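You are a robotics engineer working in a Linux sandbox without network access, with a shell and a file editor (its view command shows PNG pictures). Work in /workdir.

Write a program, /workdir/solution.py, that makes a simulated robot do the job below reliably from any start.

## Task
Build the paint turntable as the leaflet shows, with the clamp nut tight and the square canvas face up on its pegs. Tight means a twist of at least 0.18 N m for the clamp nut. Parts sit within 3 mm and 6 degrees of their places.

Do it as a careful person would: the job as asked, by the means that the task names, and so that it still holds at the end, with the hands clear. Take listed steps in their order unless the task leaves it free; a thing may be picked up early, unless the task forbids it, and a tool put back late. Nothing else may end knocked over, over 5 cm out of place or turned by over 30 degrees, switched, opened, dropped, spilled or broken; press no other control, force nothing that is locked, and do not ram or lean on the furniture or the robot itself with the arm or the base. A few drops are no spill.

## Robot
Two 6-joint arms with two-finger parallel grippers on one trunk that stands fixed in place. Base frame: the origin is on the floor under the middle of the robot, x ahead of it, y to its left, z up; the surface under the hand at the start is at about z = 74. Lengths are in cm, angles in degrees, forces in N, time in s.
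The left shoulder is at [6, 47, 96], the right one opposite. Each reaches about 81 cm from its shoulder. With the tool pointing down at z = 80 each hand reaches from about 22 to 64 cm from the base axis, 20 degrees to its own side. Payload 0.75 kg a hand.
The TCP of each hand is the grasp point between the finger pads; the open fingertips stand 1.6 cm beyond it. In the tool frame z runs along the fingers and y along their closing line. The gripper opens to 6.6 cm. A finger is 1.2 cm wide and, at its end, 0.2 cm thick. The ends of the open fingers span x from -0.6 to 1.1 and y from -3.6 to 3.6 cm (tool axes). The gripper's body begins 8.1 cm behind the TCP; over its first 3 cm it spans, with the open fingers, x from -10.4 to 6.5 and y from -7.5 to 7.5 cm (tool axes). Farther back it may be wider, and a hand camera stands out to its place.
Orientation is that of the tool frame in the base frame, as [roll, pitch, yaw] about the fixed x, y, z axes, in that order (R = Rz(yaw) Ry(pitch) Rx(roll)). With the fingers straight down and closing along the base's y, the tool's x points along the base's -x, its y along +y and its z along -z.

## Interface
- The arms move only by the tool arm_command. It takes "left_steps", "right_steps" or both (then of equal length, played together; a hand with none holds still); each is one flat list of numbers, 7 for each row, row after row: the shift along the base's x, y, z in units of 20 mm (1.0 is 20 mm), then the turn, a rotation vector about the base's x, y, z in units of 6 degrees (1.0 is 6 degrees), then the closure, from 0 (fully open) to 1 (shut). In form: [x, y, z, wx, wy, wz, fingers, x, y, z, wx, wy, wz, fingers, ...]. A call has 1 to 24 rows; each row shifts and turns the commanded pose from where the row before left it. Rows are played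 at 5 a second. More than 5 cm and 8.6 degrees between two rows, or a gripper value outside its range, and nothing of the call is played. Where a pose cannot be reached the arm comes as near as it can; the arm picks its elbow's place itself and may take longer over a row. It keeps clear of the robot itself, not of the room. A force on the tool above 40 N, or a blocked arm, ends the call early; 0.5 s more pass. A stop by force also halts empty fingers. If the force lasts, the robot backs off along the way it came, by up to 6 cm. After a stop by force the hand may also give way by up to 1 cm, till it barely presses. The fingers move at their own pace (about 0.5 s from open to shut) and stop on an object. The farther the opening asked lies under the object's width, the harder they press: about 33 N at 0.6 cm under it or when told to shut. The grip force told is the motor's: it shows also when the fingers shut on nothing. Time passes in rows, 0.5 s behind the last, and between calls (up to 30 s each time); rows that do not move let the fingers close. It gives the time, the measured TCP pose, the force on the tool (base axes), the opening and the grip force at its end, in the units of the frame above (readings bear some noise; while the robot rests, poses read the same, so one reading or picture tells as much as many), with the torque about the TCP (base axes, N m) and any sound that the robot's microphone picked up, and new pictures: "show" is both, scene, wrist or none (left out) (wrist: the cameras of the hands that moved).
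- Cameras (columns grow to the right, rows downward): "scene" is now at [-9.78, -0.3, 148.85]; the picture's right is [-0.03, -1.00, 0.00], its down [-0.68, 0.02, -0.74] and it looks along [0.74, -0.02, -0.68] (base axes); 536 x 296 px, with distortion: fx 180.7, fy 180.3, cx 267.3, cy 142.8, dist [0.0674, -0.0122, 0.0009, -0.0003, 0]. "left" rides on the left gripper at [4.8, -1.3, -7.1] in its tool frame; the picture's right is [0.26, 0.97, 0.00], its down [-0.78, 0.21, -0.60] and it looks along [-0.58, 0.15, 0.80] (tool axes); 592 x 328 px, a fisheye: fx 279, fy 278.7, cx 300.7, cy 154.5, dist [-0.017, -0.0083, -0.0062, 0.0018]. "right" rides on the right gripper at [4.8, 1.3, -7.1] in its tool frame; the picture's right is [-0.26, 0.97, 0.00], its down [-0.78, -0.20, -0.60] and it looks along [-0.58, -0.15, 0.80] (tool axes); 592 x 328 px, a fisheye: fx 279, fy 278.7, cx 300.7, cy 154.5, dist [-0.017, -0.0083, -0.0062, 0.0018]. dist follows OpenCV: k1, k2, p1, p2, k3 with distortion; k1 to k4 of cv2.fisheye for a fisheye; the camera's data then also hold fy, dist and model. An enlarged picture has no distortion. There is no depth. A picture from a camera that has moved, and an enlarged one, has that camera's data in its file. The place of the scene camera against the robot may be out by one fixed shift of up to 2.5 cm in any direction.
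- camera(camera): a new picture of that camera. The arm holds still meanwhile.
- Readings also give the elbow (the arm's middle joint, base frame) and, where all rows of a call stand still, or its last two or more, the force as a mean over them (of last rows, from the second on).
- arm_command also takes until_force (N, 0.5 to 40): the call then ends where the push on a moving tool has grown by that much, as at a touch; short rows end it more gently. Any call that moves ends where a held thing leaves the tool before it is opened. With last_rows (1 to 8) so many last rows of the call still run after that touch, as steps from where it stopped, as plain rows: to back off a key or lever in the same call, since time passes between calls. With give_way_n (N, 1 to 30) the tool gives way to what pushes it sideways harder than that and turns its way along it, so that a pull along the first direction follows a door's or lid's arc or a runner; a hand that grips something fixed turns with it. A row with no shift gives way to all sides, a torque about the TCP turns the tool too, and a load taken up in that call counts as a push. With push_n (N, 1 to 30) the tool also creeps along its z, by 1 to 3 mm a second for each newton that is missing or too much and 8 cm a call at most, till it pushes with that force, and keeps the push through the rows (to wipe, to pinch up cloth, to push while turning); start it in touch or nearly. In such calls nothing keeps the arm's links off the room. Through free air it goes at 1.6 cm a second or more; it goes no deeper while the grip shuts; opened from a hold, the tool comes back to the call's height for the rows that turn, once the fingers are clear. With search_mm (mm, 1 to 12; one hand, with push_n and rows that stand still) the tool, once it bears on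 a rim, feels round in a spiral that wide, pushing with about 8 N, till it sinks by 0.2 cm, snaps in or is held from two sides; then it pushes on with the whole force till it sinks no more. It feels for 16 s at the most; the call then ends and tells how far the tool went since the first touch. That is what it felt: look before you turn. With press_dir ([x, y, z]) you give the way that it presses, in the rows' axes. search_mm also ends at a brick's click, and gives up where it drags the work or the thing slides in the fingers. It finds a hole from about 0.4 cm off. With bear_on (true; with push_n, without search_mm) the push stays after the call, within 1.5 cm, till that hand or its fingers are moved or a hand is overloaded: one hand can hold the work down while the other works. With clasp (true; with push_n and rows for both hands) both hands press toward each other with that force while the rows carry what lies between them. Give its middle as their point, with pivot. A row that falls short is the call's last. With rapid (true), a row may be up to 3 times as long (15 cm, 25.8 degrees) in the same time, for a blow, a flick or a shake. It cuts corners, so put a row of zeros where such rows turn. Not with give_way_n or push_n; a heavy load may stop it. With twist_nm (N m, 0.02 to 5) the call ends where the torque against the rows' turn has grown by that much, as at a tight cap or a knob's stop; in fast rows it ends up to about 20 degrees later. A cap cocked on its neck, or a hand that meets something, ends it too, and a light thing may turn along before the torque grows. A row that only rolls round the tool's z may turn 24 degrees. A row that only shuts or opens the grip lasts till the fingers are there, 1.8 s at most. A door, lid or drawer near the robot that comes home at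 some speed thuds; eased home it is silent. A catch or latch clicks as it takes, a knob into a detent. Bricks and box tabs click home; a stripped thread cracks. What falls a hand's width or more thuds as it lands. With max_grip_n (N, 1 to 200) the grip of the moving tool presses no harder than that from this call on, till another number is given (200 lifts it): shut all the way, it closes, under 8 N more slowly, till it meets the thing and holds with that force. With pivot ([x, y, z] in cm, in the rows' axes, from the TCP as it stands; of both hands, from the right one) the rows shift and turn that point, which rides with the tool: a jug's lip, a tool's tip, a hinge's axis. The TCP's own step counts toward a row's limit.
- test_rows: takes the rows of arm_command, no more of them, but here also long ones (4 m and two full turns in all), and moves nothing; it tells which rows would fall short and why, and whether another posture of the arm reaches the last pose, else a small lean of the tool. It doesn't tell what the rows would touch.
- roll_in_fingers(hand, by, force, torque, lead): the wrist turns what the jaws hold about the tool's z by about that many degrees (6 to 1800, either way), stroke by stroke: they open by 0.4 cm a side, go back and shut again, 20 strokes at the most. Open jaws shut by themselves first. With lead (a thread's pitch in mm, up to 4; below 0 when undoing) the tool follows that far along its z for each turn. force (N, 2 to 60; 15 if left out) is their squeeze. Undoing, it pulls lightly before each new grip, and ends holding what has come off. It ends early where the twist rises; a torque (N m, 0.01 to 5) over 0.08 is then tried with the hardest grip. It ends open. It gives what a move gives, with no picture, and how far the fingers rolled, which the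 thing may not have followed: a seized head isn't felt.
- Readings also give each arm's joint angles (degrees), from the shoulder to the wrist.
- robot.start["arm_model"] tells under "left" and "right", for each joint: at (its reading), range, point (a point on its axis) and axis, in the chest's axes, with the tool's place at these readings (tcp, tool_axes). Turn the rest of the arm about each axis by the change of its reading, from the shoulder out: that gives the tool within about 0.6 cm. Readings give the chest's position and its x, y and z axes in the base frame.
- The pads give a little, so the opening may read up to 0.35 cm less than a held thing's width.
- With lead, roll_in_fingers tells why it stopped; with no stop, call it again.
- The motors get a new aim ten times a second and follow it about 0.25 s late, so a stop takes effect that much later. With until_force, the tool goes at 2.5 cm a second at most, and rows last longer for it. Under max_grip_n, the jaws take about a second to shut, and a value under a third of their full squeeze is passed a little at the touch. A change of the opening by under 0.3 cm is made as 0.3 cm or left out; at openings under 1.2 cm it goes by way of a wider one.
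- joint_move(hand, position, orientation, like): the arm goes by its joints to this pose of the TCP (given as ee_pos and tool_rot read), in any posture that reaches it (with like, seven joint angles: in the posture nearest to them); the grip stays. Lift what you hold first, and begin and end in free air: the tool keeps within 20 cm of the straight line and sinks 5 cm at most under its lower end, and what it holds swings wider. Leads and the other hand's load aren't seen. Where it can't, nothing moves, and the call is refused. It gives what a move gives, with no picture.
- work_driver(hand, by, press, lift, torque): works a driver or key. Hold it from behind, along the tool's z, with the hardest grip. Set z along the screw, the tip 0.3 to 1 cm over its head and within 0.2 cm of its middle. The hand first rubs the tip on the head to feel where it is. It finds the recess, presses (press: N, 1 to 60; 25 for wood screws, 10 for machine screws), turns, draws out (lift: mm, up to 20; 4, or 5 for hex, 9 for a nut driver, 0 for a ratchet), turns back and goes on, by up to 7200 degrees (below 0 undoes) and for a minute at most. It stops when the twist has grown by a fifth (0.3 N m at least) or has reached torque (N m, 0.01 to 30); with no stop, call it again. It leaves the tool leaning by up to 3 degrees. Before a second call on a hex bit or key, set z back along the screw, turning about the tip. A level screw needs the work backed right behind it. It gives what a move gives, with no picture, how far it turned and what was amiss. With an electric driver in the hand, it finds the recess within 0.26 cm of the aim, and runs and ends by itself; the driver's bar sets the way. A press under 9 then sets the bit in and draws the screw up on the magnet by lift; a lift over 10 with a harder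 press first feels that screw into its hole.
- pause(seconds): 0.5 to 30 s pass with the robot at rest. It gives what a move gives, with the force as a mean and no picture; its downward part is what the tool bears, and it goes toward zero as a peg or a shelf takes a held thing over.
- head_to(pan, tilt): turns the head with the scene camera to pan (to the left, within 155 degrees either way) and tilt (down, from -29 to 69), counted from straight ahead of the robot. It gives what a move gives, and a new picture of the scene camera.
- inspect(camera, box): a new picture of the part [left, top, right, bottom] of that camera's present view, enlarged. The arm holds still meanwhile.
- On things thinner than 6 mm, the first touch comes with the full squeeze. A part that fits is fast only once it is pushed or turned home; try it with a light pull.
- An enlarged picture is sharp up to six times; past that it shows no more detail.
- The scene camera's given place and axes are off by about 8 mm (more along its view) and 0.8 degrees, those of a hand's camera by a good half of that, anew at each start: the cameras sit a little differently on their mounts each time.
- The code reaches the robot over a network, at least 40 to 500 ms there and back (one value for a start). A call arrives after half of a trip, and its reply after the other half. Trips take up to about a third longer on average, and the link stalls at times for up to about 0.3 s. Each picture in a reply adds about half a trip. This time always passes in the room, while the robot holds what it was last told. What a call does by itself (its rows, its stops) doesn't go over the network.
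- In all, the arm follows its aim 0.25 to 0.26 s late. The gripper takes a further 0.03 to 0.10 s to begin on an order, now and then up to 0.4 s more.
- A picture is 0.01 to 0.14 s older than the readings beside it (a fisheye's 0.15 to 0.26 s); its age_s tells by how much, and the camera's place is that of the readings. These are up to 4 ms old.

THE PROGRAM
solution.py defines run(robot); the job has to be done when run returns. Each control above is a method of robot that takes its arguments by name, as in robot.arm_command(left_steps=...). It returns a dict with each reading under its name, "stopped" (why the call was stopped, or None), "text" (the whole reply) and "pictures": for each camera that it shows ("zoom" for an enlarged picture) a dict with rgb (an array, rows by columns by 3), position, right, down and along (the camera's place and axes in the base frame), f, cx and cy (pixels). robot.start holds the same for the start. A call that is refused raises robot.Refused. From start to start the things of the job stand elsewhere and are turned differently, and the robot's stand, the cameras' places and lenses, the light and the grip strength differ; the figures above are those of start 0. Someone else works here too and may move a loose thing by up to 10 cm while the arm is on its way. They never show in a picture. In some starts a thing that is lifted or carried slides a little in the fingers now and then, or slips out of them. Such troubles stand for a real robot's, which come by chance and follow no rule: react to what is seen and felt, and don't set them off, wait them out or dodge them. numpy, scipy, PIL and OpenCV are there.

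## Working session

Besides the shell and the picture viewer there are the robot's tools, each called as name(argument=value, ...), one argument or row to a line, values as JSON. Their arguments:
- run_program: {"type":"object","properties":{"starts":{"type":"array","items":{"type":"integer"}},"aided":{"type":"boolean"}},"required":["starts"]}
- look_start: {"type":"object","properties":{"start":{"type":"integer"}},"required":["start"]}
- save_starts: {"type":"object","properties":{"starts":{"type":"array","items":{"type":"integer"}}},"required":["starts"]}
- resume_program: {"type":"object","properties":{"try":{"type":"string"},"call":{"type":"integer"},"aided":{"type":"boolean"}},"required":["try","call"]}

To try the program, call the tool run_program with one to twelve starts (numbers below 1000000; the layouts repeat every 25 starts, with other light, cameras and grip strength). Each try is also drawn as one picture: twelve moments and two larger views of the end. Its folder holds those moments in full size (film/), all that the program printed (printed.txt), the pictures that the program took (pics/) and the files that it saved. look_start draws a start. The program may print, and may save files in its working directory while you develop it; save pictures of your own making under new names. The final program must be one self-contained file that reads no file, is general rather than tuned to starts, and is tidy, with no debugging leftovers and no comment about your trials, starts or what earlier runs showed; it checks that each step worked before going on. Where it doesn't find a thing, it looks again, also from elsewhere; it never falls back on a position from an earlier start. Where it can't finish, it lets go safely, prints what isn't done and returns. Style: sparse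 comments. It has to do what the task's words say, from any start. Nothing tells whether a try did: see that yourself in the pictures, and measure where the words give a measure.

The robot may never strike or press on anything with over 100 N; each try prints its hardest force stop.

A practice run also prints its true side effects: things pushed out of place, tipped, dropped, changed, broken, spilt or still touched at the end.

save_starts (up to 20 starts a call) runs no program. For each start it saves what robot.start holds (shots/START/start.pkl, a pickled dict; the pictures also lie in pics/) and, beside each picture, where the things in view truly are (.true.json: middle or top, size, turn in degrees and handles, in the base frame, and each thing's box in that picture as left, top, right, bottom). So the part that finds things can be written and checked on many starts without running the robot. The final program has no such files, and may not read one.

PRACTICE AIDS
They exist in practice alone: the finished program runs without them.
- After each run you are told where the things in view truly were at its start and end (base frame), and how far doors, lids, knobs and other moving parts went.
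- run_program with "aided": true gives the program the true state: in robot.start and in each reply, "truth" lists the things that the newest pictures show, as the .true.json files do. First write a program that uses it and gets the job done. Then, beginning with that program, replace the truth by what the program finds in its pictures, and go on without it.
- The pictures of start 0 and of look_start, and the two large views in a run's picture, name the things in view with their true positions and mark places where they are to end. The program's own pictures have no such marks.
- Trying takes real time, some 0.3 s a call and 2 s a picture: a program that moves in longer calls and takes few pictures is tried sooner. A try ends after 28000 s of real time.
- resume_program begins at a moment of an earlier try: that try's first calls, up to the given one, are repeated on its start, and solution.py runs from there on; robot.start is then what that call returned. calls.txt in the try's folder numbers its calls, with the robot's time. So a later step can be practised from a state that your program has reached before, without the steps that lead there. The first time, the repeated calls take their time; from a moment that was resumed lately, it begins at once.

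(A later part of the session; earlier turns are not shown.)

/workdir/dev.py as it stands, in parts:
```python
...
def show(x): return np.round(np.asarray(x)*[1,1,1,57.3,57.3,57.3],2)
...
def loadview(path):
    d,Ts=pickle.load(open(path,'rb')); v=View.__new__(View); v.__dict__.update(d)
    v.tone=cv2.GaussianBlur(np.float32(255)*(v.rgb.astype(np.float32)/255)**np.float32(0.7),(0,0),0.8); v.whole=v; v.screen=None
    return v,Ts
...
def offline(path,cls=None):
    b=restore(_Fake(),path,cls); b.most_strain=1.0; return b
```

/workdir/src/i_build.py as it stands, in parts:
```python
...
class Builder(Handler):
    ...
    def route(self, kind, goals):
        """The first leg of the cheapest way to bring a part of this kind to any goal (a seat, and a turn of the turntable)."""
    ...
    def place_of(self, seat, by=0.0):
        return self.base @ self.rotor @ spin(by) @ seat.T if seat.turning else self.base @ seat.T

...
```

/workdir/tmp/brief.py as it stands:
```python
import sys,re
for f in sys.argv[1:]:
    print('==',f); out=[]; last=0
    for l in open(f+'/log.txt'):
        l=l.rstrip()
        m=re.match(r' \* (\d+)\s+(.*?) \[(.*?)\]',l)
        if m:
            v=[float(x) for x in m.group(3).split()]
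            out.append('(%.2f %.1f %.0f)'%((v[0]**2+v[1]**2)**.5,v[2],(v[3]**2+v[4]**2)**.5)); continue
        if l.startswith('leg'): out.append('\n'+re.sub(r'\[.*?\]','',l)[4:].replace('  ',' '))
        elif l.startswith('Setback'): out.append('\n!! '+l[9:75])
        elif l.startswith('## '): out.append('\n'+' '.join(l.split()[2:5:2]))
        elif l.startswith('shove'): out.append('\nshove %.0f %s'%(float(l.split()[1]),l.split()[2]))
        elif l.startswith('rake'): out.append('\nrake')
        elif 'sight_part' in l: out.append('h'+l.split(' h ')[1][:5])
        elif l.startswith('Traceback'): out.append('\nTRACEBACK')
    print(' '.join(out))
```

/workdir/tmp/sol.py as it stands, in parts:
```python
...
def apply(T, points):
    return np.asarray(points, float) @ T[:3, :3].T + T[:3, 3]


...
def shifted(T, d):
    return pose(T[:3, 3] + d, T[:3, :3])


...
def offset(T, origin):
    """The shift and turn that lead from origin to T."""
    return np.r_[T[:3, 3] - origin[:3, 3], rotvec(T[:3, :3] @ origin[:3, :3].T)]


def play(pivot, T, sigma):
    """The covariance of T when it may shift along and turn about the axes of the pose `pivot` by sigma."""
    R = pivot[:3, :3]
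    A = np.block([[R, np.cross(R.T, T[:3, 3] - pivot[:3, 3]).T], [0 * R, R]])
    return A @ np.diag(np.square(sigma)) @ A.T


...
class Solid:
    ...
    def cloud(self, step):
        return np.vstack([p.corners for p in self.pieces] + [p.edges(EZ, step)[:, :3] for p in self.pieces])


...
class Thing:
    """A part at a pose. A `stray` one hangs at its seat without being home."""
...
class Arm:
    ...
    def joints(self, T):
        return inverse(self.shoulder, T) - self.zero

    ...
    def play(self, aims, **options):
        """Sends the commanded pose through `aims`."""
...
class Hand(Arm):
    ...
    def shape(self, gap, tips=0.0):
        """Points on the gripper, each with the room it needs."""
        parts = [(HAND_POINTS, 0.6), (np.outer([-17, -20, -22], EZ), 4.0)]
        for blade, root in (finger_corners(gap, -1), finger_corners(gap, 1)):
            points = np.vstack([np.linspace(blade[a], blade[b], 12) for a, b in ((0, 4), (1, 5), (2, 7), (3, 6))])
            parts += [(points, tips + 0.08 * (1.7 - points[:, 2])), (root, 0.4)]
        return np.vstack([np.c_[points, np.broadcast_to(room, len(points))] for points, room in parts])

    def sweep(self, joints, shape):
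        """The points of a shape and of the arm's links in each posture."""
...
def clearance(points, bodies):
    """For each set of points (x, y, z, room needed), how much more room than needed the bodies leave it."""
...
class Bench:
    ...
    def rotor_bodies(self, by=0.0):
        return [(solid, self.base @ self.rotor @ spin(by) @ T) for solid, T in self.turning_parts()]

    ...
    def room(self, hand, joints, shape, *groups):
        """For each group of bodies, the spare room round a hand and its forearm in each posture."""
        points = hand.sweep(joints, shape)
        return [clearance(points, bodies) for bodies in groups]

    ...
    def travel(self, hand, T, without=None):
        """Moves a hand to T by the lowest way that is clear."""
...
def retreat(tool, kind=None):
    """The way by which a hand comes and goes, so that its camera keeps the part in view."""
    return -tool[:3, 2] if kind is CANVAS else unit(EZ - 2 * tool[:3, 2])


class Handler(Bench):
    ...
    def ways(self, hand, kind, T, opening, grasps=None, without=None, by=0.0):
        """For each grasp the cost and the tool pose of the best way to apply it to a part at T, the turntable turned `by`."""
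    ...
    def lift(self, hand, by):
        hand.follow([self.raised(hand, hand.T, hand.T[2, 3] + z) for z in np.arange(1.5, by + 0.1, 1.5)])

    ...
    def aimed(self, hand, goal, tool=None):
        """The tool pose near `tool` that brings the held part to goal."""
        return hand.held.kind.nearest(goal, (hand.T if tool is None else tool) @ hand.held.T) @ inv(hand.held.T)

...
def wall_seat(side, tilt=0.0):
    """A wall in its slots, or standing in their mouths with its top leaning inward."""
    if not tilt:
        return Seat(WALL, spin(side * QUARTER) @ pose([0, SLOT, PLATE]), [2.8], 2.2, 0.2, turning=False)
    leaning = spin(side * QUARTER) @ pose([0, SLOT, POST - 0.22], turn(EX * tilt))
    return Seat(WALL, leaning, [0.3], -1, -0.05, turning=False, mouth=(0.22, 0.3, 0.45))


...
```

run_program(
  starts=[25,26,78,34,39,55],
  aided=true,
)

```text
start 25: the program ran to its end; ended at 1576 s after 828 calls; force stops 0; side effects: none; picture: runs/077_start25/film.png
truly, at the start (base frame, cm): thrust bearing middle [30.4, 17.9, 75.4], turned 171.0 degrees; turntable hub middle [40.3, 24.5, 77.5], turned -90.0 degrees; turntable arm middle [51.3, 28.6, 75.5], turned -80.0 degrees; turntable arm middle [56.8, 26.0, 75.5], turned -90.0 degrees; thick washer middle [43.8, 15.3, 75.1], turned 20.0 degrees; canvas peg middle [40.2, 19.5, 77.0], turned -88.0 degrees; canvas peg middle [61.5, 31.9, 77.0], turned -167.0 degrees; canvas peg middle [48.7, 14.2, 77.0], turned -155.0 degrees; canvas peg middle [29.1, 27.6, 77.0], turned 117.0 degrees; square canvas middle [45.8, -41.6, 82.5], turned -90.0 degrees; splash wall middle [45.8, -21.9, 80.4], turned 0.0 degrees; splash wall middle [45.8, -26.4, 80.4], turned 0.0 degrees;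 splash wall middle [45.8, -30.9, 80.4], turned 0.0 degrees; splash wall middle [45.8, -35.4, 80.4], turned 0.0 degrees; clamp nut middle [63.6, 27.0, 75.2], turned 63.0 degrees; turntable base middle [45.8, -4.0, 77.2], turned -90.0 degrees
truly, at the end (base frame, cm): thrust bearing middle [45.8, -4.0, 77.2], turned 60.0 degrees; turntable hub middle [45.8, -4.0, 80.3], turned -138.0 degrees; turntable arm middle [45.8, -4.0, 80.8], turned -133.0 degrees; turntable arm middle [45.8, -4.0, 80.8], turned 136.0 degrees; thick washer middle [45.8, -4.0, 81.6], turned 138.0 degrees; canvas peg middle [41.4, -8.7, 82.4], turned 48.0 degrees; canvas peg middle [50.2, 0.6, 82.4], turned 9.0 degrees; canvas peg middle [50.5, -8.4, 82.4], turned 31.0 degrees; canvas peg middle [41.2, 0.3, 82.4], turned 29.0 degrees; square canvas middle [45.8, -4.2, 84.4], turned -178.0 degrees; splash wall middle [33.0, -4.0, 81.6], turned 90.0 degrees; splash wall middle [45.9, 8.9, 81.6], turned 0.0 degrees; splash wall middle [45.8, -16.9, 81.6], turned 0.0 degrees; splash wall middle [58.7, -4.0, 81.6], turned 90.0 degrees; clamp nut middle [45.8, -4.0, 82.5], turned -131.0 degrees
The turntable is built.
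calls 828 clock 1576.1 real 2602 cpu 212 mem 758

start 26: the program ran to its end; ended at 1655 s after 812 calls; force stops 0; side effects: none; picture: runs/077_start26/film.png
truly, at the start (base frame, cm): thrust bearing middle [62.1, 14.4, 75.4], turned 18.0 degrees; turntable hub middle [58.9, 21.7, 77.5], turned 7.0 degrees; turntable arm middle [49.8, 21.0, 75.5], turned -90.0 degrees; turntable arm middle [44.6, 34.4, 75.4], turned 94.0 degrees; thick washer middle [28.9, 30.3, 75.1], turned -35.0 degrees; canvas peg middle [45.5, 14.0, 77.0], turned 177.0 degrees; canvas peg middle [54.3, 34.5, 77.0], turned -84.0 degrees; canvas peg middle [28.2, 13.2, 76.1], turned 51.0 degrees; canvas peg middle [33.9, 9.9, 77.0], turned -141.0 degrees; square canvas middle [45.8, -46.6, 82.5], turned -90.0 degrees; splash wall middle [45.8, -26.9, 80.4], turned 0.0 degrees; splash wall middle [45.8, -31.4, 80.4], turned 0.0 degrees; splash wall middle [45.8, -35.9, 80.4], turned 0.0 degrees; splash wall middle [45.8, -40.4, 80.4], turned 0.0 degrees; clamp nut middle [28.4, 35.6, 75.3], turned -15.0 degrees; turntable base middle [45.8, -9.0, 77.2], turned -90.0 degrees
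truly, at the end (base frame, cm): thrust bearing middle [45.8, -9.0, 77.2], turned 13.0 degrees; turntable hub middle [45.8, -9.0, 80.3], turned 40.0 degrees; turntable arm middle [45.8, -9.0, 80.8], turned 44.0 degrees; turntable arm middle [45.8, -9.0, 80.8], turned -47.0 degrees; thick washer middle [45.8, -9.0, 81.6], turned 112.0 degrees; canvas peg middle [41.4, -4.4, 82.4], turned -148.0 degrees; canvas peg middle [41.2, -13.4, 82.4], turned -9.0 degrees; canvas peg middle [50.4, -4.6, 82.4], turned 65.0 degrees; canvas peg middle [50.2, -13.6, 82.4], turned -92.0 degrees; square canvas middle [45.9, -9.1, 84.4], turned 179.0 degrees; splash wall middle [33.1, -8.9, 81.6], turned 90.0 degrees; splash wall middle [45.9, 3.9, 81.6], turned 0.0 degrees; splash wall middle [45.9, -21.7, 81.6], turned 0.0 degrees; splash wall middle [58.7, -9.1, 81.6], turned 90.0 degrees; clamp nut middle [45.8, -9.0, 82.5], turned 159.0 degrees
Setback: the washer slipped out of the fingers
The turntable is built.
calls 812 clock 1655.2 real 2465 cpu 221 mem 658

start 78: the program ran to its end; ended at 1714 s after 815 calls; force stops 0; side effects: none; picture: runs/077_start78/film.png
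truly, at the start (base frame, cm): thrust bearing middle [35.3, 16.0, 75.4], turned -90.0 degrees; turntable hub middle [23.9, 36.0, 77.5], turned -177.0 degrees; turntable arm middle [43.0, 21.5, 75.5], turned 108.0 degrees; turntable arm middle [54.5, 32.8, 75.5], turned -115.0 degrees; thick washer middle [23.0, 12.8, 74.8], turned -106.0 degrees; canvas peg middle [42.7, 34.5, 77.0], turned -121.0 degrees; canvas peg middle [28.5, 16.5, 77.0], turned 93.0 degrees; canvas peg middle [36.4, 29.8, 77.0], turned 82.0 degrees; canvas peg middle [39.7, 43.5, 75.1], turned 169.0 degrees; square canvas middle [40.8, -41.5, 82.5], turned -90.0 degrees; splash wall middle [40.8, -21.8, 80.4], turned 0.0 degrees; splash wall middle [40.8, -26.3, 80.4], turned 0.0 degrees; splash wall middle [40.8, -30.8, 80.4], turned 0.0 degrees; splash wall middle [40.8, -35.3, 80.4], turned 0.0 degrees; clamp nut middle [54.8, 18.9, 75.5], turned 147.0 degrees; turntable base middle [40.8, -4.0, 77.2], turned -90.0 degrees
truly, at the end (base frame, cm): thrust bearing middle [40.7, -4.1, 77.2], turned -31.0 degrees; turntable hub middle [40.7, -4.1, 80.3], turned -138.0 degrees; turntable arm middle [40.7, -4.1, 80.8], turned -134.0 degrees; turntable arm middle [40.7, -4.1, 80.8], turned -43.0 degrees; thick washer middle [40.7, -4.1, 81.6], turned -132.0 degrees; canvas peg middle [45.1, 0.5, 82.4], turned 23.0 degrees; canvas peg middle [45.4, -8.5, 82.4], turned -101.0 degrees; canvas peg middle [36.3, -8.7, 82.4], turned 155.0 degrees; canvas peg middle [36.1, 0.3, 82.4], turned 19.0 degrees; square canvas middle [40.5, -3.9, 84.4], turned -179.0 degrees; splash wall middle [53.6, -4.0, 81.6], turned 90.0 degrees; splash wall middle [28.1, -4.2, 81.6], turned 90.0 degrees; splash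 wall middle [40.7, 8.9, 81.6], turned 0.0 degrees; splash wall middle [40.7, -16.8, 81.6], turned 0.0 degrees; clamp nut middle [40.7, -4.1, 82.5], turned -48.0 degrees
Setback: the peg is not where it was
The turntable is built.
calls 815 clock 1713.2 real 2675 cpu 207 mem 695

start 34: the program ran to its end; ended at 1413 s after 829 calls; force stops 0; side effects: none; picture: runs/077_start34/film.png
truly, at the start (base frame, cm): thrust bearing middle [55.1, 40.4, 75.2], turned -101.0 degrees; turntable hub middle [45.3, 24.5, 77.5], turned -90.0 degrees; turntable arm middle [54.8, 26.0, 75.5], turned -90.0 degrees; turntable arm middle [62.4, 36.4, 75.5], turned 85.0 degrees; thick washer middle [41.0, 30.5, 75.1], turned 93.0 degrees; canvas peg middle [49.5, 33.3, 77.0], turned -161.0 degrees; canvas peg middle [35.8, 24.4, 77.0], turned -76.0 degrees; canvas peg middle [43.0, 18.9, 77.0], turned -32.0 degrees; canvas peg middle [50.1, 15.9, 77.0], turned -19.0 degrees; square canvas middle [50.8, -41.6, 82.5], turned -90.0 degrees; splash wall middle [50.8, -21.9, 80.4], turned 0.0 degrees; splash wall middle [50.8, -26.4, 80.4], turned 0.0 degrees; splash wall middle [50.8, -30.9, 80.4], turned 0.0 degrees; splash wall middle [50.8, -35.4, 80.4], turned 0.0 degrees; clamp nut middle [67.1, 21.0, 75.5], turned -178.0 degrees; turntable base middle [50.8, -4.0, 77.2], turned -90.0 degrees
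truly, at the end (base frame, cm): thrust bearing middle [50.7, -4.0, 77.2], turned 148.0 degrees; turntable hub middle [50.8, -4.0, 80.3], turned -137.0 degrees; turntable arm middle [50.8, -4.0, 80.8], turned -133.0 degrees; turntable arm middle [50.8, -4.0, 80.8], turned 137.0 degrees; thick washer middle [50.8, -4.0, 81.6], turned -149.0 degrees; canvas peg middle [55.6, -8.4, 82.4], turned -88.0 degrees; canvas peg middle [46.4, -8.7, 82.4], turned -73.0 degrees; canvas peg middle [55.2, 0.6, 82.4], turned 151.0 degrees; canvas peg middle [46.1, 0.3, 82.4], turned -7.0 degrees; square canvas middle [50.7, -4.1, 84.4], turned -178.0 degrees; splash wall middle [37.9, -4.0, 81.6], turned 90.0 degrees; splash wall middle [50.8, 8.9, 81.6], turned 0.0 degrees; splash wall middle [50.7, -16.9, 81.6], turned 0.0 degrees; splash wall middle [63.7, -4.1, 81.6], turned 90.0 degrees; clamp nut middle [50.8, -4.0, 82.5], turned 160.0 degrees
The turntable is built.
calls 829 clock 1412.8 real 2204 cpu 198 mem 674

start 39: the program ran to its end; ended at 1386 s after 819 calls; force stops 0; side effects: none; picture: runs/077_start39/film.png
truly, at the start (base frame, cm): thrust bearing middle [47.3, 14.3, 75.4], turned -128.0 degrees; turntable hub middle [40.3, 21.9, 77.5], turned 28.0 degrees; turntable arm middle [54.8, 26.0, 75.5], turned -90.0 degrees; turntable arm middle [49.8, 36.3, 75.5], turned 82.0 degrees; thick washer middle [33.1, 17.0, 74.8], turned -27.0 degrees; canvas peg middle [67.6, 29.2, 77.0], turned 111.0 degrees; canvas peg middle [33.9, 24.7, 77.0], turned -111.0 degrees; canvas peg middle [41.5, 14.5, 77.0], turned 39.0 degrees; canvas peg middle [51.0, 19.2, 77.0], turned 80.0 degrees; square canvas middle [50.8, -41.5, 82.5], turned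 -90.0 degrees; splash wall middle [50.8, -21.8, 80.4], turned 0.0 degrees; splash wall middle [50.8, -26.3, 80.4], turned 0.0 degrees; splash wall middle [50.8, -30.8, 80.4], turned 0.0 degrees; splash wall middle [50.8, -35.3, 80.4], turned 0.0 degrees; clamp nut middle [36.2, 40.8, 75.2], turned -58.0 degrees; turntable base middle [50.8, -4.0, 77.2], turned -90.0 degrees
truly, at the end (base frame, cm): thrust bearing middle [50.8, -4.0, 77.2], turned -136.0 degrees; turntable hub middle [50.8, -4.0, 80.3], turned -138.0 degrees; turntable arm middle [50.8, -4.0, 80.8], turned 45.0 degrees; turntable arm middle [50.8, -4.0, 80.8], turned 136.0 degrees; thick washer middle [50.8, -4.0, 81.6], turned -40.0 degrees; canvas peg middle [46.2, 0.5, 82.4], turned 40.0 degrees; canvas peg middle [55.3, 0.5, 82.4], turned 55.0 degrees; canvas peg middle [46.3, -8.5, 82.4], turned -127.0 degrees; canvas peg middle [55.4, -8.4, 82.4], turned -93.0 degrees; square canvas middle [50.8, -4.2, 84.4], turned -180.0 degrees; splash wall middle [50.7, 8.9, 81.6], turned 0.0 degrees; splash wall middle [38.1, -4.1, 81.6], turned 90.0 degrees; splash wall middle [50.8, -16.9, 81.6], turned 0.0 degrees; splash wall middle [63.7, -4.1, 81.6], turned 90.0 degrees; clamp nut middle [50.8, -4.0, 82.5], turned -13.0 degrees
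The turntable is built.
calls 819 clock 1385.5 real 2182 cpu 191 mem 620

start 55: the program ran to its end; ended at 1623 s after 924 calls; force stops 0; side effects: none; picture: runs/077_start55/film.png
truly, at the start (base frame, cm): thrust bearing middle [50.8, 33.1, 75.4], turned 131.0 degrees; turntable hub middle [58.6, 34.9, 77.5], turned 32.0 degrees; turntable arm middle [59.8, 21.0, 75.5], turned -90.0 degrees; turntable arm middle [69.1, 26.0, 75.5], turned 97.0 degrees; thick washer middle [53.2, 27.0, 75.1], turned -167.0 degrees; canvas peg middle [47.2, 23.1, 77.0], turned 114.0 degrees; canvas peg middle [43.1, 35.7, 76.2], turned 29.0 degrees; canvas peg middle [38.1, 7.9, 76.1], turned 26.0 degrees; canvas peg middle [52.3, 20.3, 77.0], turned 11.0 degrees; square canvas middle [55.8, -46.5, 82.5], turned -90.0 degrees; splash wall middle [55.8, -26.8, 80.4], turned 0.0 degrees; splash wall middle [55.8, -31.3, 80.4], turned 0.0 degrees; splash wall middle [55.8, -35.8, 80.4], turned 0.0 degrees; splash wall middle [55.8, -40.3, 80.4], turned 0.0 degrees; clamp nut middle [39.5, 25.1, 75.5], turned 146.0 degrees; turntable base middle [55.8, -9.0, 77.2], turned -90.0 degrees
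truly, at the end (base frame, cm): thrust bearing middle [55.8, -9.0, 77.2], turned 116.0 degrees; turntable hub middle [55.8, -9.0, 80.3], turned -46.0 degrees; turntable arm middle [55.8, -9.0, 80.8], turned -132.0 degrees; turntable arm middle [55.8, -9.0, 80.8], turned 138.0 degrees; thick washer middle [55.8, -9.0, 81.6], turned -148.0 degrees; canvas peg middle [60.1, -4.3, 82.4], turned 78.0 degrees; canvas peg middle [51.1, -4.8, 82.4], turned 77.0 degrees; canvas peg middle [51.5, -13.8, 82.4], turned -11.0 degrees; canvas peg middle [60.6, -13.3, 82.4], turned 135.0 degrees; square canvas middle [55.8, -9.1, 84.4], turned -176.0 degrees; splash wall middle [55.8, 3.9, 81.6], turned 0.0 degrees; splash wall middle [43.1, -9.1, 81.6], turned 90.0 degrees; splash wall middle [55.8, -21.7, 81.6], turned 0.0 degrees; splash wall middle [68.7, -9.0, 81.6], turned 90.0 degrees; clamp nut middle [55.8, -9.0, 82.5], turned 58.0 degrees
The turntable is built.
calls 924 clock 1622.5 real 2523 cpu 235 mem 749
```

```bash
cd /workdir; ls runs/077_start78 | grep -v -E "^(dbg|view|state)"; for s in 25 26 78 34 39 55; do echo == $s; grep -E "canvas" runs/077_start$s/log.txt | grep -E "sight_built| \* " | cut -c1-150 | tail -6; done
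```

```text
calls.txt
film
film.png
log.txt
pics
printed.txt
solution.py
== 25
 * 645  canvas [-0.21  0.38  3.56  0.02  0.96  0.56] 0.83 gap 1.61 [46.06 -3.28 88.89] [([45.8, -3.7, 88.9], -178.0, 10)]
 * 648  canvas [-0.03  0.03  1.23 -0.32  0.41 -0.11] 0.87 gap 1.61 [46.22 -3.62 86.56] [([46.0, -4.0, 86.5], -178.0, 9)]
 * 654  canvas [-0.07  0.03  0.05  0.14  0.11  0.17] 0.87 gap 1.61 [46.19 -3.63 85.38] [([45.9, -4.0, 85.4], -178.0, 9)]
   sight_built 665 canvas [ 0.01 -0.09 -0.1   0.34  0.22  0.23] score 0.81[46.05 -3.76 84.36][([45.8, -4.2, 84.4], -178.0, 0)] 0.2s
   sight_built 672 canvas [-0.01 -0.1  -0.02 -0.06  0.26  0.05] score 0.88[46.05 -3.76 84.44][([45.8, -4.2, 84.4], -178.0, 0)] 0.2s
   sight_built 822 canvas [-0.04 -0.11 -0.03 -0.15 -0.03  0.03] score 0.91[46.08 -3.76 84.43][([45.8, -4.2, 84.4], -178.0, 0)] 0.2s
== 26
 * 646  canvas [-0.02  0.22  3.49  0.11  0.48 -0.33] 0.83 gap 1.63 [45.94 -8.4  88.82] [([46.0, -8.8, 88.8], 179.0, 9)]
 * 651  canvas [-0.01  0.03  1.32  0.03  0.18 -0.13] 0.85 gap 1.63 [45.95 -8.59 86.65] [([46.0, -9.0, 86.6], 179.0, 9)]
 * 656  canvas [-0.09 -0.12  0.21  0.17  0.36 -0.07] 0.88 gap 1.63 [45.86 -8.74 85.54] [([45.9, -9.2, 85.5], 179.0, 9)]
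   sight_built 667 canvas [ 0.12 -0.08 -0.04  0.19  0.26  0.25] score 0.89[45.85 -8.7  84.42][([45.9, -9.1, 84.4], 179.0, 0)] 0.2s
   sight_built 674 canvas [ 0.13 -0.09 -0.03 -0.08  0.26  0.18] score 0.90[45.89 -8.7  84.43][([45.9, -9.1, 84.4], 179.0, 0)] 0.1s
   sight_built 806 canvas [-0.02 -0.09  0.06 -0.15 -0.57  0.73] score 0.86[45.71 -8.64 84.52][([45.9, -9.1, 84.4], 179.0, 0)] 0.2s
== 78
 * 624  canvas [-0.03 -0.17  0.03  0.47  0.05  0.22] 0.82 gap 1.62 [40.36 -4.17 85.36] [([40.9, -4.3, 85.5], -179.0, 9)]
   sight_built 635 canvas [ 0.11 -0.18 -0.13  0.27  0.16  0.22] score 0.85[40.3  -4.18 84.33][([40.8, -4.3, 84.4], -179.0, 0)] 0.1s
 * 640  canvas [ 0.27 -0.    0.09  0.47  1.97  0.86] 0.84 gap 1.62 [40.68 -4.   85.41] [([41.2, -4.1, 85.5], -178.0, 11)]
   sight_built 649 canvas [-0.04  0.12 -0.1   0.19  0.16  0.44] score 0.84[40.15 -3.88 84.36][([40.7, -4.0, 84.4], -178.0, 0)] 0.2s
   sight_built 656 canvas [-0.04  0.11 -0.07 -0.08  0.13  0.36] score 0.87[40.15 -3.88 84.39][([40.7, -4.0, 84.4], -178.0, 0)] 0.2s
   sight_built 809 canvas [-0.18  0.2  -0.06 -0.14  0.16  0.03] score 0.90[39.99 -3.8  84.4 ][([40.5, -3.9, 84.4], -179.0, 0)] 0.2s
== 34
 * 657  canvas [ 0.13  0.52  3.74 -0.02  0.67  0.48] 0.83 gap 1.61 [50.75 -3.33 89.07] [([51.1, -3.5, 89.1], -177.0, 10)]
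 * 662  canvas [ 0.02 -0.05  1.4  -0.04  0.29 -0.19] 0.87 gap 1.61 [50.62 -3.9  86.74] [([51.0, -4.1, 86.7], -178.0, 9)]
 * 670  canvas [-0.04 -0.04  0.24 -0.17  0.64 -0.15] 0.87 gap 1.61 [50.56 -3.89 85.57] [([50.9, -4.1, 85.6], -178.0, 9)]
   sight_built 681 canvas [ 0.04 -0.02 -0.13  0.16  0.22 -0.12] score 0.84[50.46 -3.89 84.33][([50.7, -4.1, 84.4], -178.0, 0)] 0.2s
   sight_built 688 canvas [-0.   -0.03 -0.05 -0.12  0.25 -0.26] score 0.88[50.4  -3.89 84.41][([50.7, -4.1, 84.4], -178.0, 0)] 0.1s
   sight_built 823 canvas [-0.02 -0.02 -0.03 -0.17  0.23 -0.28] score 0.91[50.38 -3.91 84.43][([50.7, -4.1, 84.4], -178.0, 0)] 0.2s
== 39
 * 635  canvas [-0.03  0.42  3.53  0.43  0.91  0.24] 0.83 gap 1.62 [51.48 -3.52 88.86] [([51.0, -3.6, 88.9], -179.0, 10)]
 * 638  canvas [-0.09  0.05  1.51  0.09  0.12  0.06] 0.85 gap 1.62 [51.42 -3.9  86.85] [([50.9, -4.0, 86.8], -179.0, 9)]
 * 646  canvas [-0.1  -0.15  0.03  0.17 -0.15 -0.18] 0.86 gap 1.62 [51.4  -4.09 85.36] [([50.9, -4.2, 85.4], -180.0, 9)]
   sight_built 657 canvas [-0.03 -0.13 -0.07  0.29  0.28 -0.31] score 0.87[51.3  -4.07 84.39][([50.8, -4.2, 84.4], -180.0, 0)] 0.2s
   sight_built 664 canvas [-0.02 -0.13 -0.04  0.05  0.31 -0.33] score 0.88[51.29 -4.07 84.42][([50.8, -4.2, 84.4], -180.0, 0)] 0.2s
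   sight_built 813 canvas [-0.02 -0.12 -0.03 -0.12  0.12 -0.54] score 0.89[51.33 -4.11 84.43][([50.8, -4.2, 84.4], -180.0, 0)] 0.1s
== 55
 * 715  canvas [ 0.08 -0.13  3.55 -0.6   0.99 -3.07] 0.83 gap 1.63 [56.59 -9.54 88.88] [([56.1, -9.2, 88.9], 180.0, 10)]
 * 719  canvas [0.05 0.04 1.57 0.28 0.01 0.15] 0.81 gap 1.63 [56.56 -9.37 86.9 ] [([56.1, -9.0, 86.9], -177.0, 9)]
 * 725  canvas [-0.02 -0.15 -0.04  0.05 -0.17  0.09] 0.83 gap 1.63 [56.47 -9.55 85.3 ] [([56.0, -9.2, 85.3], -177.0, 9)]
   sight_built 736 canvas [ 0.03 -0.04 -0.11  0.3   0.22  0.74] score 0.76[56.35 -9.46 84.35][([55.8, -9.1, 84.4], -176.0, 0)] 0.2s
   sight_built 743 canvas [ 0.01 -0.02 -0.03 -0.14  0.2   0.58] score 0.83[56.31 -9.43 84.43][([55.8, -9.1, 84.4], -176.0, 0)] 0.1s
   sight_built 918 canvas [-0.02  0.01  0.   -0.09  0.22  0.63] score 0.84[56.27 -9.42 84.46][([55.8, -9.1, 84.4], -176.0, 0)] 0.2s
```

```bash
cd /workdir && python tmp/brief.py runs/077_start26 runs/077_start78 runs/077_start55 | grep -v -E "^(wall|canvas|s[0-9])" | cut -c1-260
```

```text
== runs/077_start26

thrust bearing left lean 26 False 0.0  
thrust bearing right lean 18 True 0.0  (0.10 4.8 1) (0.07 3.0 1) (0.06 2.5 3) h2.39  h2.36  h0.00  
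hub left lean 34 True 0.0  (0.22 2.9 0) (0.02 2.5 1) (0.06 0.4 0) h0.02  
yellow arm left lean 26 True 0.0  
yellow arm left lean 26 True 0.0  (0.28 4.3 0) (0.23 1.4 2) (0.14 0.8 1) h0.00  
blue arm left lean 26 True 90.0  
shove 90 right 
blue arm left lean 26 True 0.0  (0.08 3.8 1) (0.14 1.5 1) (0.13 0.6 2) (0.12 0.9 2) (0.09 0.1 2) h0.01  
washer left lean 34 True 0.0  
!! the washer slipped out of the fingers 
washer left lean 34 True 0.0  (0.69 2.7 5) (0.02 1.9 0) (0.10 1.0 2) h0.00  
clamp nut left lean 29 True 0.0  (0.49 2.8 1) (0.17 1.3 1) (0.09 0.7 1) h1.00  h0.77  h0.52  h0.30  h0.15  h0.05  h0.07  
peg left lean 26 True 0.0  (0.10 2.9 1) (0.07 1.4 1) (0.09 0.6 1) h-0.03 
peg right lean 26 True 0.0  (0.56 2.9 0) (0.05 1.6 0) (0.05 0.6 0) h-0.00 
peg left lean 26 True -45.0  
shove -45 right 
peg left lean 26 True 0.0  (0.53 2.2 1) (0.04 1.5 0) (0.01 0.6 1) h0.00  
peg left lean 26 True 135.0  
shove 100 right 
shove 41 right 
peg left lean 26 True 0.0  (0.33 2.8 12) (0.07 1.4 0) (0.03 0.6 1) h-0.02 
shove -70 right 
== runs/077_start78

thrust bearing left lean 26 True 0.0  (0.26 4.4 0) (0.03 3.3 0) (0.04 2.6 3) h2.48  h2.45  h-0.04 
hub left lean 30 True 0.0  (0.12 3.3 1) (0.12 2.0 1) (0.06 0.5 1) h0.06  
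yellow arm left lean 11 True 0.0  (0.28 4.1 5) (0.13 1.6 1) (0.13 1.3 1) (0.08 1.6 2) (0.02 0.7 4) h-0.03 
blue arm left lean 10 True 45.0  
shove 45 left 
blue arm left lean 10 True 0.0  (0.29 4.1 2) (0.05 1.4 2) (0.12 0.7 2) (0.01 0.9 1) (0.02 0.1 2) h0.02  
washer left lean 26 True 0.0  (0.27 3.2 1) (0.05 2.2 0) (0.03 1.0 1) h0.02  
clamp nut left lean 18 True 0.0  (0.10 3.0 1) (0.04 1.6 0) (0.04 0.7 1) h0.76  h0.75  h0.54  h0.31  h0.15  h0.06  h0.06  
peg left lean 1 True 0.0  
!! the peg is not where it was 
peg left lean 2 True 0.0  (0.25 2.8 1) (0.04 1.6 0) (0.03 0.6 0) h-0.01 
peg left lean 18 True 0.0  (0.27 3.2 0) (0.10 1.4 0) (0.07 0.4 1) h-0.01 
peg left lean 58 True 0.0  (0.27 2.8 0) (0.05 1.5 1) (0.05 0.6 2) h-0.03 
peg left lean 50 True 90.0  
shove 90 right 
peg left lean 50 True 0.0  (0.25 2.7 1) (0.08 1.6 0) (0.04 0.6 1) h-0.01 
shove 76 left 
== runs/077_start55

thrust bearing left lean 26 False 0.0  
thrust bearing right lean 26 True 0.0  (0.09 4.5 1) (0.08 3.2 1) (0.05 2.6 2) h2.57  h2.59  h0.03  
hub left lean 34 False 0.0  
hub right lean 26 True 0.0  (0.12 3.5 0) (0.04 2.2 0) (0.03 0.4 1) h0.00  
yellow arm left lean 34 False 0.0  
yellow arm right lean 18 True 0.0  (0.06 4.5 2) (0.08 1.5 1) (0.05 0.4 2) h0.06  
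rake 
blue arm left lean 42 True 45.0  
shove 45 right 
blue arm left lean 42 True 0.0  (0.33 3.9 1) (0.25 1.5 2) (0.24 1.2 1) (0.06 1.7 1) (0.14 1.2 1) (0.24 1.7 2) (0.28 0.7 0) (0.28 1.2 1) (0.12 0.1 2) h0.01  
washer left lean 26 False 0.0  
washer right lean 27 True 0.0  (0.24 3.5 1) (0.12 1.9 0) (0.03 1.1 0) h0.05  
clamp nut left lean 26 False 0.0  
clamp nut right lean 25 True 0.0  (0.25 2.9 1) (0.06 1.7 0) (0.03 0.8 0) h0.78  h0.76  h0.55  h0.33  h0.16  h0.07  h0.08  
peg right lean 27 True 0.0  (0.05 2.5 0) (0.08 1.4 0) (0.06 0.7 1) h-0.01 
peg left lean 42 True 45.0  
shove 45 right 
peg left lean 42 True 0.0  (0.27 2.8 0) (0.11 1.3 1) (0.01 0.6 1) h-0.05 
peg left lean 42 True 90.0  
shove 90 right 
peg left lean 42 True 0.0  (0.35 2.9 1) (0.06 1.4 0) (0.02 0.8 2) h-0.03 
peg left lean 42 True 180.0  
shove -100 right 
shove -75 right 
peg left lean 42 True 0.0  (0.17 2.7 0) (0.06 1.5 0) (0.04 0.7 1) h-0.06 
```

```bash
cd /workdir && for r in runs/07[4567]_start*; do a=$(grep -E "sight_built.*canvas" $r/log.txt | tail -2 | sed -E 's/.*canvas \[ *([-0-9.]+) +([-0-9.]+).*\[\(\[([-0-9., ]+)\].*/\1 \2 (\3)/' | tr '\n' '>'); [ -n "$a" ] && echo ${r:5} $a; done; sed -n '/checkpoint s8/,$p' runs/077_start78/log.txt | grep -E "^leg| \* |sight_built|STOP|SOUND|witness" | cut -c1-125 | awk '/witness/{w=$0; sub(/witness [0-9.]+ [0-9]+/,"",w); printf "%s", w; next}{print ""; printf "%s",$0}' | sed -E 's/ +/ /g' | cut -c1-190 | head -40
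```

```text
074_start29 0.12 -0.06 (50.9, -4.1, 84.4)>0.13 -0.05 (50.7, -4.2, 84.4)>
074_start41 0.09 -0.07 (45.9, -4.2, 84.4)>0.08 -0.1 (45.9, -4.2, 84.4)>
074_start44 0.04 -0.05 (50.8, -4.1, 84.4)>0.06 -0.11 (50.8, -4.1, 84.4)>
075_start27 -0.03 -0.01 (55.7, -4.1, 84.4)>-0.04 -0.04 (55.8, -4.1, 84.4)>
075_start31 0.06 -0.06 (45.8, -4.2, 84.4)>0.04 -0.06 (45.8, -4.2, 84.4)>
075_start33 -0.05 -0.07 (50.7, -4.1, 84.4)>-0.05 -0.15 (50.7, -4.1, 84.4)>
075_start57 -0.05 -0.02 (45.7, -4.1, 84.4)>-0.05 -0.1 (45.7, -4.0, 84.4)>
076_start30 0.01 -0.12 (54.7, -5.0, 84.4)>-0.03 -0.09 (54.7, -5.0, 84.4)>
076_start37 -0.02 -0.13 (50.7, -4.2, 84.4)>-0.01 -0.19 (50.7, -4.2, 84.4)>
076_start43 -0.06 0.02 (45.7, -4.1, 84.4)>-0.05 0. (45.7, -4.1, 84.4)>
076_start60 0.06 -0.09 (45.8, -14.1, 84.4)>0.05 -0.12 (45.8, -14.1, 84.4)>
076_start86 -0.11 -0.02 (45.7, -4.1, 84.4)>-0.15 0. (45.7, -4.1, 84.4)>
077_start25 -0.01 -0.1 (45.8, -4.2, 84.4)>-0.04 -0.11 (45.8, -4.2, 84.4)>
077_start26 0.13 -0.09 (45.9, -9.1, 84.4)>-0.02 -0.09 (45.9, -9.1, 84.4)>
077_start34 -0. -0.03 (50.7, -4.1, 84.4)>-0.02 -0.02 (50.7, -4.1, 84.4)>
077_start39 -0.02 -0.13 (50.8, -4.2, 84.4)>-0.02 -0.12 (50.8, -4.2, 84.4)>
077_start55 0.01 -0.02 (55.8, -9.1, 84.4)>-0.02 0.01 (55.8, -9.1, 84.4)>
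077_start78 -0.04 0.11 (40.7, -4.0, 84.4)>-0.18 0.2 (40.5, -3.9, 84.4)>

leg wall right [-3.15 0. 11.09] lean 19 True 0.0 [52.99 -4.12 78.68] [-0.01 0. -0. 0. 0. -0.01]
 * 669 wall [ 0.05 -0.38 3.19 -0.41 -0.47 0.28] 0.91 gap 0.22 [52.03 -4.46 87.28] [([52.6, -4.4, 87.2], 90.0, 10)] [ 0. -0. -0. -0. -0. 0.]
 * 676 wall [-0.06 0.05 0.72 0.43 0.27 0.06] 0.88 gap 0.22 [51.99 -4.1 84.82] [([52.6, -4.1, 84.7], 90.0, 9)] [ 0.01 -0. 0. -0. -0. -0.01]
 * 686 wall [ 0.05 0.07 -0.1 0.34 -0.01 0.14] 0.86 gap 0.22 [52.08 -4.07 83.99] [([52.6, -4.0, 83.9], 90.0, 10)] [-0.01 0. -0. -0. 0. 0. ]
 sight_built 691 wall [ 0.04 0.1 0.1 -0. 0.59 0. ] score 0.84[53.07 -4.02 81.7 ][([53.6, -4.0, 81.6], 90.0, 1)] 0.
leg wall right [ 0.11 0. 11.1 ] lean 0 True 0.0 [ 40.05 -16.79 76.1 ] [ 0. 0.01 -0. -0. 0. 0.03]
 * 704 wall [ 0.18 0.18 5.29 -0.47 1.76 -0.2 ] 0.89 gap 0.22 [ 40.4 -16.56 86.88] [([41.1, -16.6, 86.8], 0.0, 2)] [-0. -0.01 -0. -0. 0. -0.01]
 * 708 wall [ 0.08 0.01 3.13 0.08 -0.01 0.05] 0.88 gap 0.22 [ 40.13 -16.78 84.73] [([40.8, -16.8, 84.7], 0.0, 0)] [ 0.01 -0.01 -0. -0. 0. -0. ]
 * 721 wall [-0.06 -0.07 1.76 0.11 0.32 0. ] 0.85 gap 0.22 [ 40.03 -16.87 83.36] [([40.7, -16.9, 83.3], 0.0, 1)] [-0.01 0.01 -0. 0. 0. 0.03]
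 sight_built 736 wall [-0.04 -0.03 0.06 -1.18 -0.16 -0.01] score 0.81[ 40. -16.7 81.66][([40.7, -16.8, 81.6], 0.0, 1)]
leg wall right [-3.01 0. 11.11] lean 17 True 0.0 [40.3 8.82 78.68] [ 0. -0.02 0. -0.01 0. -0.1 ]
 * 751 wall [ 0.8 0.2 3.28 -0.73 -0.79 -0.2 ] 0.85 gap 0.24 [41.02 7.64 87.29] [([41.5, 7.6, 87.2], 0.0, 14)] [ 0. 0. 0. -0.01 -0. -0.01]
 * 755 wall [-0.04 0.01 0.71 0.12 -0. 0.31] 0.85 gap 0.24 [40.27 7.38 84.7 ] [([40.7, 7.3, 84.6], 0.0, 15)] [ 0. 0. 0. -0.01 -0. 0.01]
 * 765 wall [-0.08 0. 0. 0.18 0.05 0.18] 0.87 gap 0.24 [40.24 7.37 83.99] [([40.7, 7.3, 83.9], 0.0, 15)] [ 0. -0.02 -0. -0.01 0. -0.03]
 sight_built 770 wall [ 0.05 -0.04 0.12 -1.82 -0.13 0.02] score 0.87[40.37 8.92 81.72][([40.7, 8.9, 81.6], 0.0, 2)] 0.2s
leg wall right [ 0.11 0. 11.1 ] lean 0 True 0.0 [27.39 -3.87 76.1 ] [-0. 0.02 -0. -0. 0. 0.07]
 * 784 wall [ 0.2 0.28 5.35 -1.23 -0.3 -0.03] 0.91 gap 0.22 [27.55 -3.47 86.95] [([28.1, -3.7, 86.8], 90.0, 1)] [-0.01 -0.01 -0. -0.01 0. -0.03]
 * 788 wall [ 0.04 0.09 3.12 0.26 -0.01 0.03] 0.93 gap 0.22 [27.41 -3.8 84.72] [([28.0, -4.0, 84.7], 90.0, 0)] [ 0. 0.01 -0. -0.01 0. 0.01]
 * 795 wall [ 0. -0. 1.75 -0.32 0.43 0.07] 0.94 gap 0.22 [27.42 -3.82 83.35] [([28.0, -4.0, 83.3], 90.0, 1)] [-0. 0. -0. -0.01 0. -0.07]
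 sight_built 807 wall [ 0. -0.12 0.04 -0.15 1.39 0. ] score 0.95[27.51 -3.94 81.64][([28.1, -4.2, 81.6], 90.0, 2)] 0. [-0. -0.02 -0. -0. -0.01 0.06]
 sight_built 809 canvas [-0.18 0.2 -0.06 -0.14 0.16 0.03] score 0.90[39.99 -3.8 84.4 ][([40.5, -3.9, 84.4], -179.0, 0)
 sight_built 809 wall [ 0. -0.01 0.16 -1.61 0.26 0.02] score 0.79[40.34 8.93 81.76][([40.7, 8.9, 81.6], 0.0, 2)] 0.2s
 sight_built 809 wall [-0. -0.08 0.05 -0.06 1.37 0. ] score 0.95[27.5 -3.94 81.65][([28.1, -4.2, 81.6], 90.0, 2)] 0.
 sight_built 809 wall [-0.09 -0. 0.14 -1.24 -0.15 0.01] score 0.86[ 39.92 -16.69 81.74][([40.7, -16.8, 81.6], 0.0, 1)]
 sight_built 809 wall [-0. 0.11 0.09 0.05 0.95 -0. ] score 0.85[53.05 -4.04 81.69][([53.6, -4.0, 81.6], 90.0, 1)] 0.
```

```bash
cd /workdir && cat > tmp/a5.py <<'E'
from dev import *
run='runs/077_start78'
b=offline(run+'/state_s8.pkl')
fs=sorted(glob.glob(run+'/view_*.pkl'),key=lambda f:int(f.split('view_')[1].split('_')[0]))
for f in fs:
    n=int(f.split('view_')[1].split('_')[0])
    if n<649 or f.endswith('w.pkl') or 'spot' in f or 'held' in f: continue
    v,Ts=loadview(f)
    if v.model: continue
    P=b.place_of(CANVAS_SEAT)
    F=Fit([v],CANVAS.solid,P,play(P,P,[.3,.3,.01,.001,.001,.05]),(5,3),P)
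    print(f.split('/')[-1],show(offset(F.T,P))[[0,1,5]],'%.2f'%F.score)
E
python - < tmp/a5.py | awk '{printf "%s | ", $0} NR%3==0{print ""}'
```

```text
view_649_built40-3.pkl [-0.07  0.12  0.23] 0.82 | view_656_built40-3.pkl [-0.06  0.12  0.28] 0.96 | view_669_.pkl [-0.19  0.24  0.22] 0.91 | 
view_676_.pkl [-0.21  0.24  0.11] 0.96 | view_686_.pkl [-0.21  0.24  0.19] 0.96 | view_691_built53-4.pkl [-0.21  0.24  0.18] 0.97 | 
view_704_.pkl [-0.21  0.23  0.16] 0.97 | view_708_.pkl [-0.21  0.23  0.16] 0.97 | view_721_.pkl [-0.2   0.23  0.17] 0.97 | 
view_736_built40-16.pkl [-0.21  0.23  0.16] 0.97 | view_751_.pkl [-0.22  0.22  0.29] 0.84 | view_755_.pkl [-0.21  0.23  0.3 ] 0.77 | 
view_765_.pkl [-0.21  0.23  0.29] 0.74 | view_770_built408.pkl [-0.21  0.23  0.16] 0.94 | view_784_.pkl [-0.19  0.23  0.14] 0.55 | 
view_788_.pkl [-0.2   0.23  0.21] 0.63 | view_795_.pkl [-0.2   0.22  0.14] 0.61 | view_807_built27-3.pkl [-0.2   0.24  0.18] 0.65 | 
view_809_built39-3.pkl [-0.2   0.23  0.2 ] 0.67 | view_809_built408.pkl [-0.2   0.23  0.2 ] 0.67 | view_809_built27-3.pkl [-0.2   0.23  0.2 ] 0.67 | 
view_809_built39-16.pkl [-0.2   0.23  0.2 ] 0.67 | view_809_built52-4.pkl [-0.2   0.23  0.2 ] 0.67 | 
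```

```bash
cd /workdir && sed -n '/checkpoint s8/,/ \* 669/p' runs/077_start78/log.txt | cut -c1-150; cat > tmp/a6.py <<'E'
from dev import *
import sys
for run in ['runs/077_start78','runs/077_start25','runs/077_start26','runs/077_start34','runs/077_start55','runs/076_start60']:
  for st,side in (('s8',3),('s9',2),('s10',0),('s11',1)):
    b=offline(run+f'/state_{st}.pkl')
    leg=b.route(WALL,[(wall_seat(side,t*DEG),0.0) for t in (0,10,15,20,25,30)]); h=leg.hand
    def follow(path,free=True): paths.append([h.read]+list(path)); h.read=path[-1]
    h.follow=follow; paths=[]
    opts=[(*b.ways(h,WALL,leg.thing.T,o,[leg.G],leg.thing),o) for o in (1.2,2.0)]
    cost,(tool,),o=min(opts,key=lambda o:o[0][0]-0.3*o[2])
    b.travel(h,shifted(tool,retreat(tool,WALL)*7))
    p0=paths[-1]; c0=b.room(h,p0,h.shape(2),b.rotor_bodies())[0].min()
    h.read=h.joints(tool); b.things.remove(leg.thing); h.held=Thing(WALL,inv(leg.G)); h.gap=.22; b.lift(h,4.5)
    b.travel(h,shifted(b.aimed(h,b.place_of(leg.seat),leg.tool),EZ*(leg.seat.entry+2.8)))
    p=paths[-1]; cloud=apply(h.held.T,WALL.cloud); cl=np.c_[cloud,0*cloud[:,0]]
    pts=h.sweep(p,cl)[:,:len(cl)]
    print(run[-2:],side,'approach %.1f'%c0,'wall-rotor',clearance(pts,b.rotor_bodies()).round(1),'hand %.1f'%b.room(h,p,h.shape(.2),b.rotor_bodies())[0].min())
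E
python - < tmp/a6.py 2>&1 | grep -v "^route" | cut -c1-200
```

```text
## checkpoint s8 call 656 clock 1414.0
leg wall right [-3.15  0.   11.09] lean 19 True 0.0 [52.99 -4.12 78.68]
   spot 658 wall True 0.80[ 40.04 -21.87  80.5 ] tilt 3[([40.8, -21.8, 80.4], 0.0, 3)] 0.1s
   spot 660 wall True 0.80[ 40.33 -21.92  80.56] tilt 3[([40.8, -21.8, 80.4], 0.0, 3)] 0.1s
   pick 666 True gap 0.22 score 0.88 crooked False [-0.2   0.02  0.05 -0.04 -1.2   0.14] 26.3s
witness 0.77 1659 [-0.01  0.   -0.    0.    0.   -0.01]
left sees 0.67 953 [-0.23  0.07 -0.27  0.29  0.04 -0.13]
 * 669  wall [ 0.05 -0.38  3.19 -0.41 -0.47  0.28] 0.91 gap 0.22 [52.03 -4.46 87.28] [([52.6, -4.4, 87.2], 90.0, 10)]
78 3 approach 4.0 wall-rotor [4.  4.  4.  4.  4.  4.  4.  4.  4.  4.  4.  4.  4.  4.  4.  4.  4.  3.7 4.  4.  4.  4.  4. ] hand 4.0
78 2 approach 4.0 wall-rotor [4. 4. 4. 4. 4. 4. 4. 4. 4. 4. 4. 4. 4. 4.] hand 4.0
78 0 approach 4.0 wall-rotor [4. 4. 4. 4. 4. 4. 4. 4. 4. 4. 4. 4. 4. 4. 4. 4. 4. 4. 4. 4. 4. 4.] hand 4.0
78 1 approach 4.0 wall-rotor [4.  4.  4.  4.  4.  4.  4.  4.  3.3 2.7 2.7 2.7 2.7 2.6 2.6 2.6 3.3 4.  4.  4.  4. ] hand 4.0
25 3 approach 4.0 wall-rotor [4. 4. 4. 4. 4. 4. 4. 4. 4. 4. 4. 4. 4. 4. 4. 4. 4. 4. 4. 4. 4.] hand 4.0
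25 2 approach 4.0 wall-rotor [4. 4. 4. 4. 4. 4. 4. 4. 4. 4. 4. 4. 4. 4. 4. 4. 4. 4. 4. 4. 4. 4.] hand 4.0
25 0 approach 4.0 wall-rotor [4. 4. 4. 4. 4. 4. 4. 4. 4. 4. 4. 4. 4. 4. 4. 4. 4. 4. 4. 4. 4. 4. 4. 4. 4. 4. 4.] hand 4.0
25 1 approach 4.0 wall-rotor [4. 4. 4. 4. 4. 4. 4. 4. 4. 4. 4. 4. 4. 4. 4. 4. 4. 4. 4. 4. 4. 4. 4. 4. 4. 4. 4. 4. 4. 4. 4.] hand 4.0
26 3 approach 4.0 wall-rotor [4. 4. 4. 4. 4. 4. 4. 4. 4. 4. 4. 4. 4. 4. 4. 4. 4. 4. 4. 4. 4.] hand 4.0
26 2 approach 4.0 wall-rotor [4. 4. 4. 4. 4. 4. 4. 4. 4. 4. 4. 4. 4.] hand 4.0
26 0 approach 4.0 wall-rotor [4. 4. 4. 4. 4. 4. 4. 4. 4. 4. 4. 4. 4. 4. 4. 4. 4. 4. 4. 4. 4.] hand 4.0
26 1 approach 4.0 wall-rotor [4.  4.  4.  4.  4.  4.  4.  2.9 2.4 2.4 2.4 2.4 2.4 2.4 2.4 2.4 3.7 4.  4.  4.  4. ] hand 4.0
34 3 approach 4.0 wall-rotor [4. 4. 4. 4. 4. 4. 4. 4. 4. 4. 4. 4. 4. 4. 4. 4. 4. 4. 4. 4. 4. 4.] hand 4.0
34 2 approach 4.0 wall-rotor [4. 4. 4. 4. 4. 4. 4. 4. 4. 4. 4. 4. 4. 4. 4. 4. 4. 4.] hand 4.0
34 0 approach 4.0 wall-rotor [4. 4. 4. 4. 4. 4. 4. 4. 4. 4. 4. 4. 4. 4. 4. 4. 4. 4. 4. 4. 4. 4. 4.] hand 4.0
34 1 approach 4.0 wall-rotor [4. 4. 4. 4. 4. 4. 4. 4. 4. 4. 4. 4. 4. 4. 4. 4. 4. 4. 4. 4. 4. 4. 4. 4. 4. 4. 4. 4. 4. 4. 4. 4.] hand 4.0
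55 3 approach 4.0 wall-rotor [4. 4. 4. 4. 4. 4. 4. 4. 4. 4. 4. 4. 4. 4. 4. 4. 4. 4. 4. 4. 4. 4. 4. 4. 4.] hand 4.0
55 2 approach 4.0 wall-rotor [4. 4. 4. 4. 4. 4. 4. 4. 4. 4. 4. 4. 4. 4. 4. 4. 4. 4. 4. 4. 4. 4. 4.] hand 4.0
55 0 approach 4.0 wall-rotor [4. 4. 4. 4. 4. 4. 4. 4. 4. 4. 4. 4. 4. 4. 4. 4. 4. 4. 4. 4. 4. 4. 4. 4. 4. 4.] hand 4.0
55 1 approach 4.0 wall-rotor [4. 4. 4. 4. 4. 4. 4. 4. 4. 4. 4. 4. 4. 4. 4. 4. 4. 4. 4. 4. 4. 4. 4. 4. 4. 4. 4. 4. 4. 4. 4. 4.] hand 4.0
60 3 approach 4.0 wall-rotor [4. 4. 4. 4. 4. 4. 4. 4. 4. 4. 4. 4. 4. 4. 4. 4. 4. 4. 4. 4. 4.] hand 4.0
60 2 approach 4.0 wall-rotor [4. 4. 4. 4. 4. 4. 4. 4. 4. 4. 4. 4. 4.] hand 4.0
60 0 approach 4.0 wall-rotor [4. 4. 4. 4. 4. 4. 4. 4. 4. 4. 4. 4. 4. 4. 4. 4. 4. 4. 4. 4.] hand 4.0
60 1 approach 4.0 wall-rotor [4.  4.  4.  4.  4.  4.  4.  4.  3.  2.4 2.4 2.4 2.4 2.4 2.4 2.4 3.3 4.  4.  4.  4. ] hand 4.0
```

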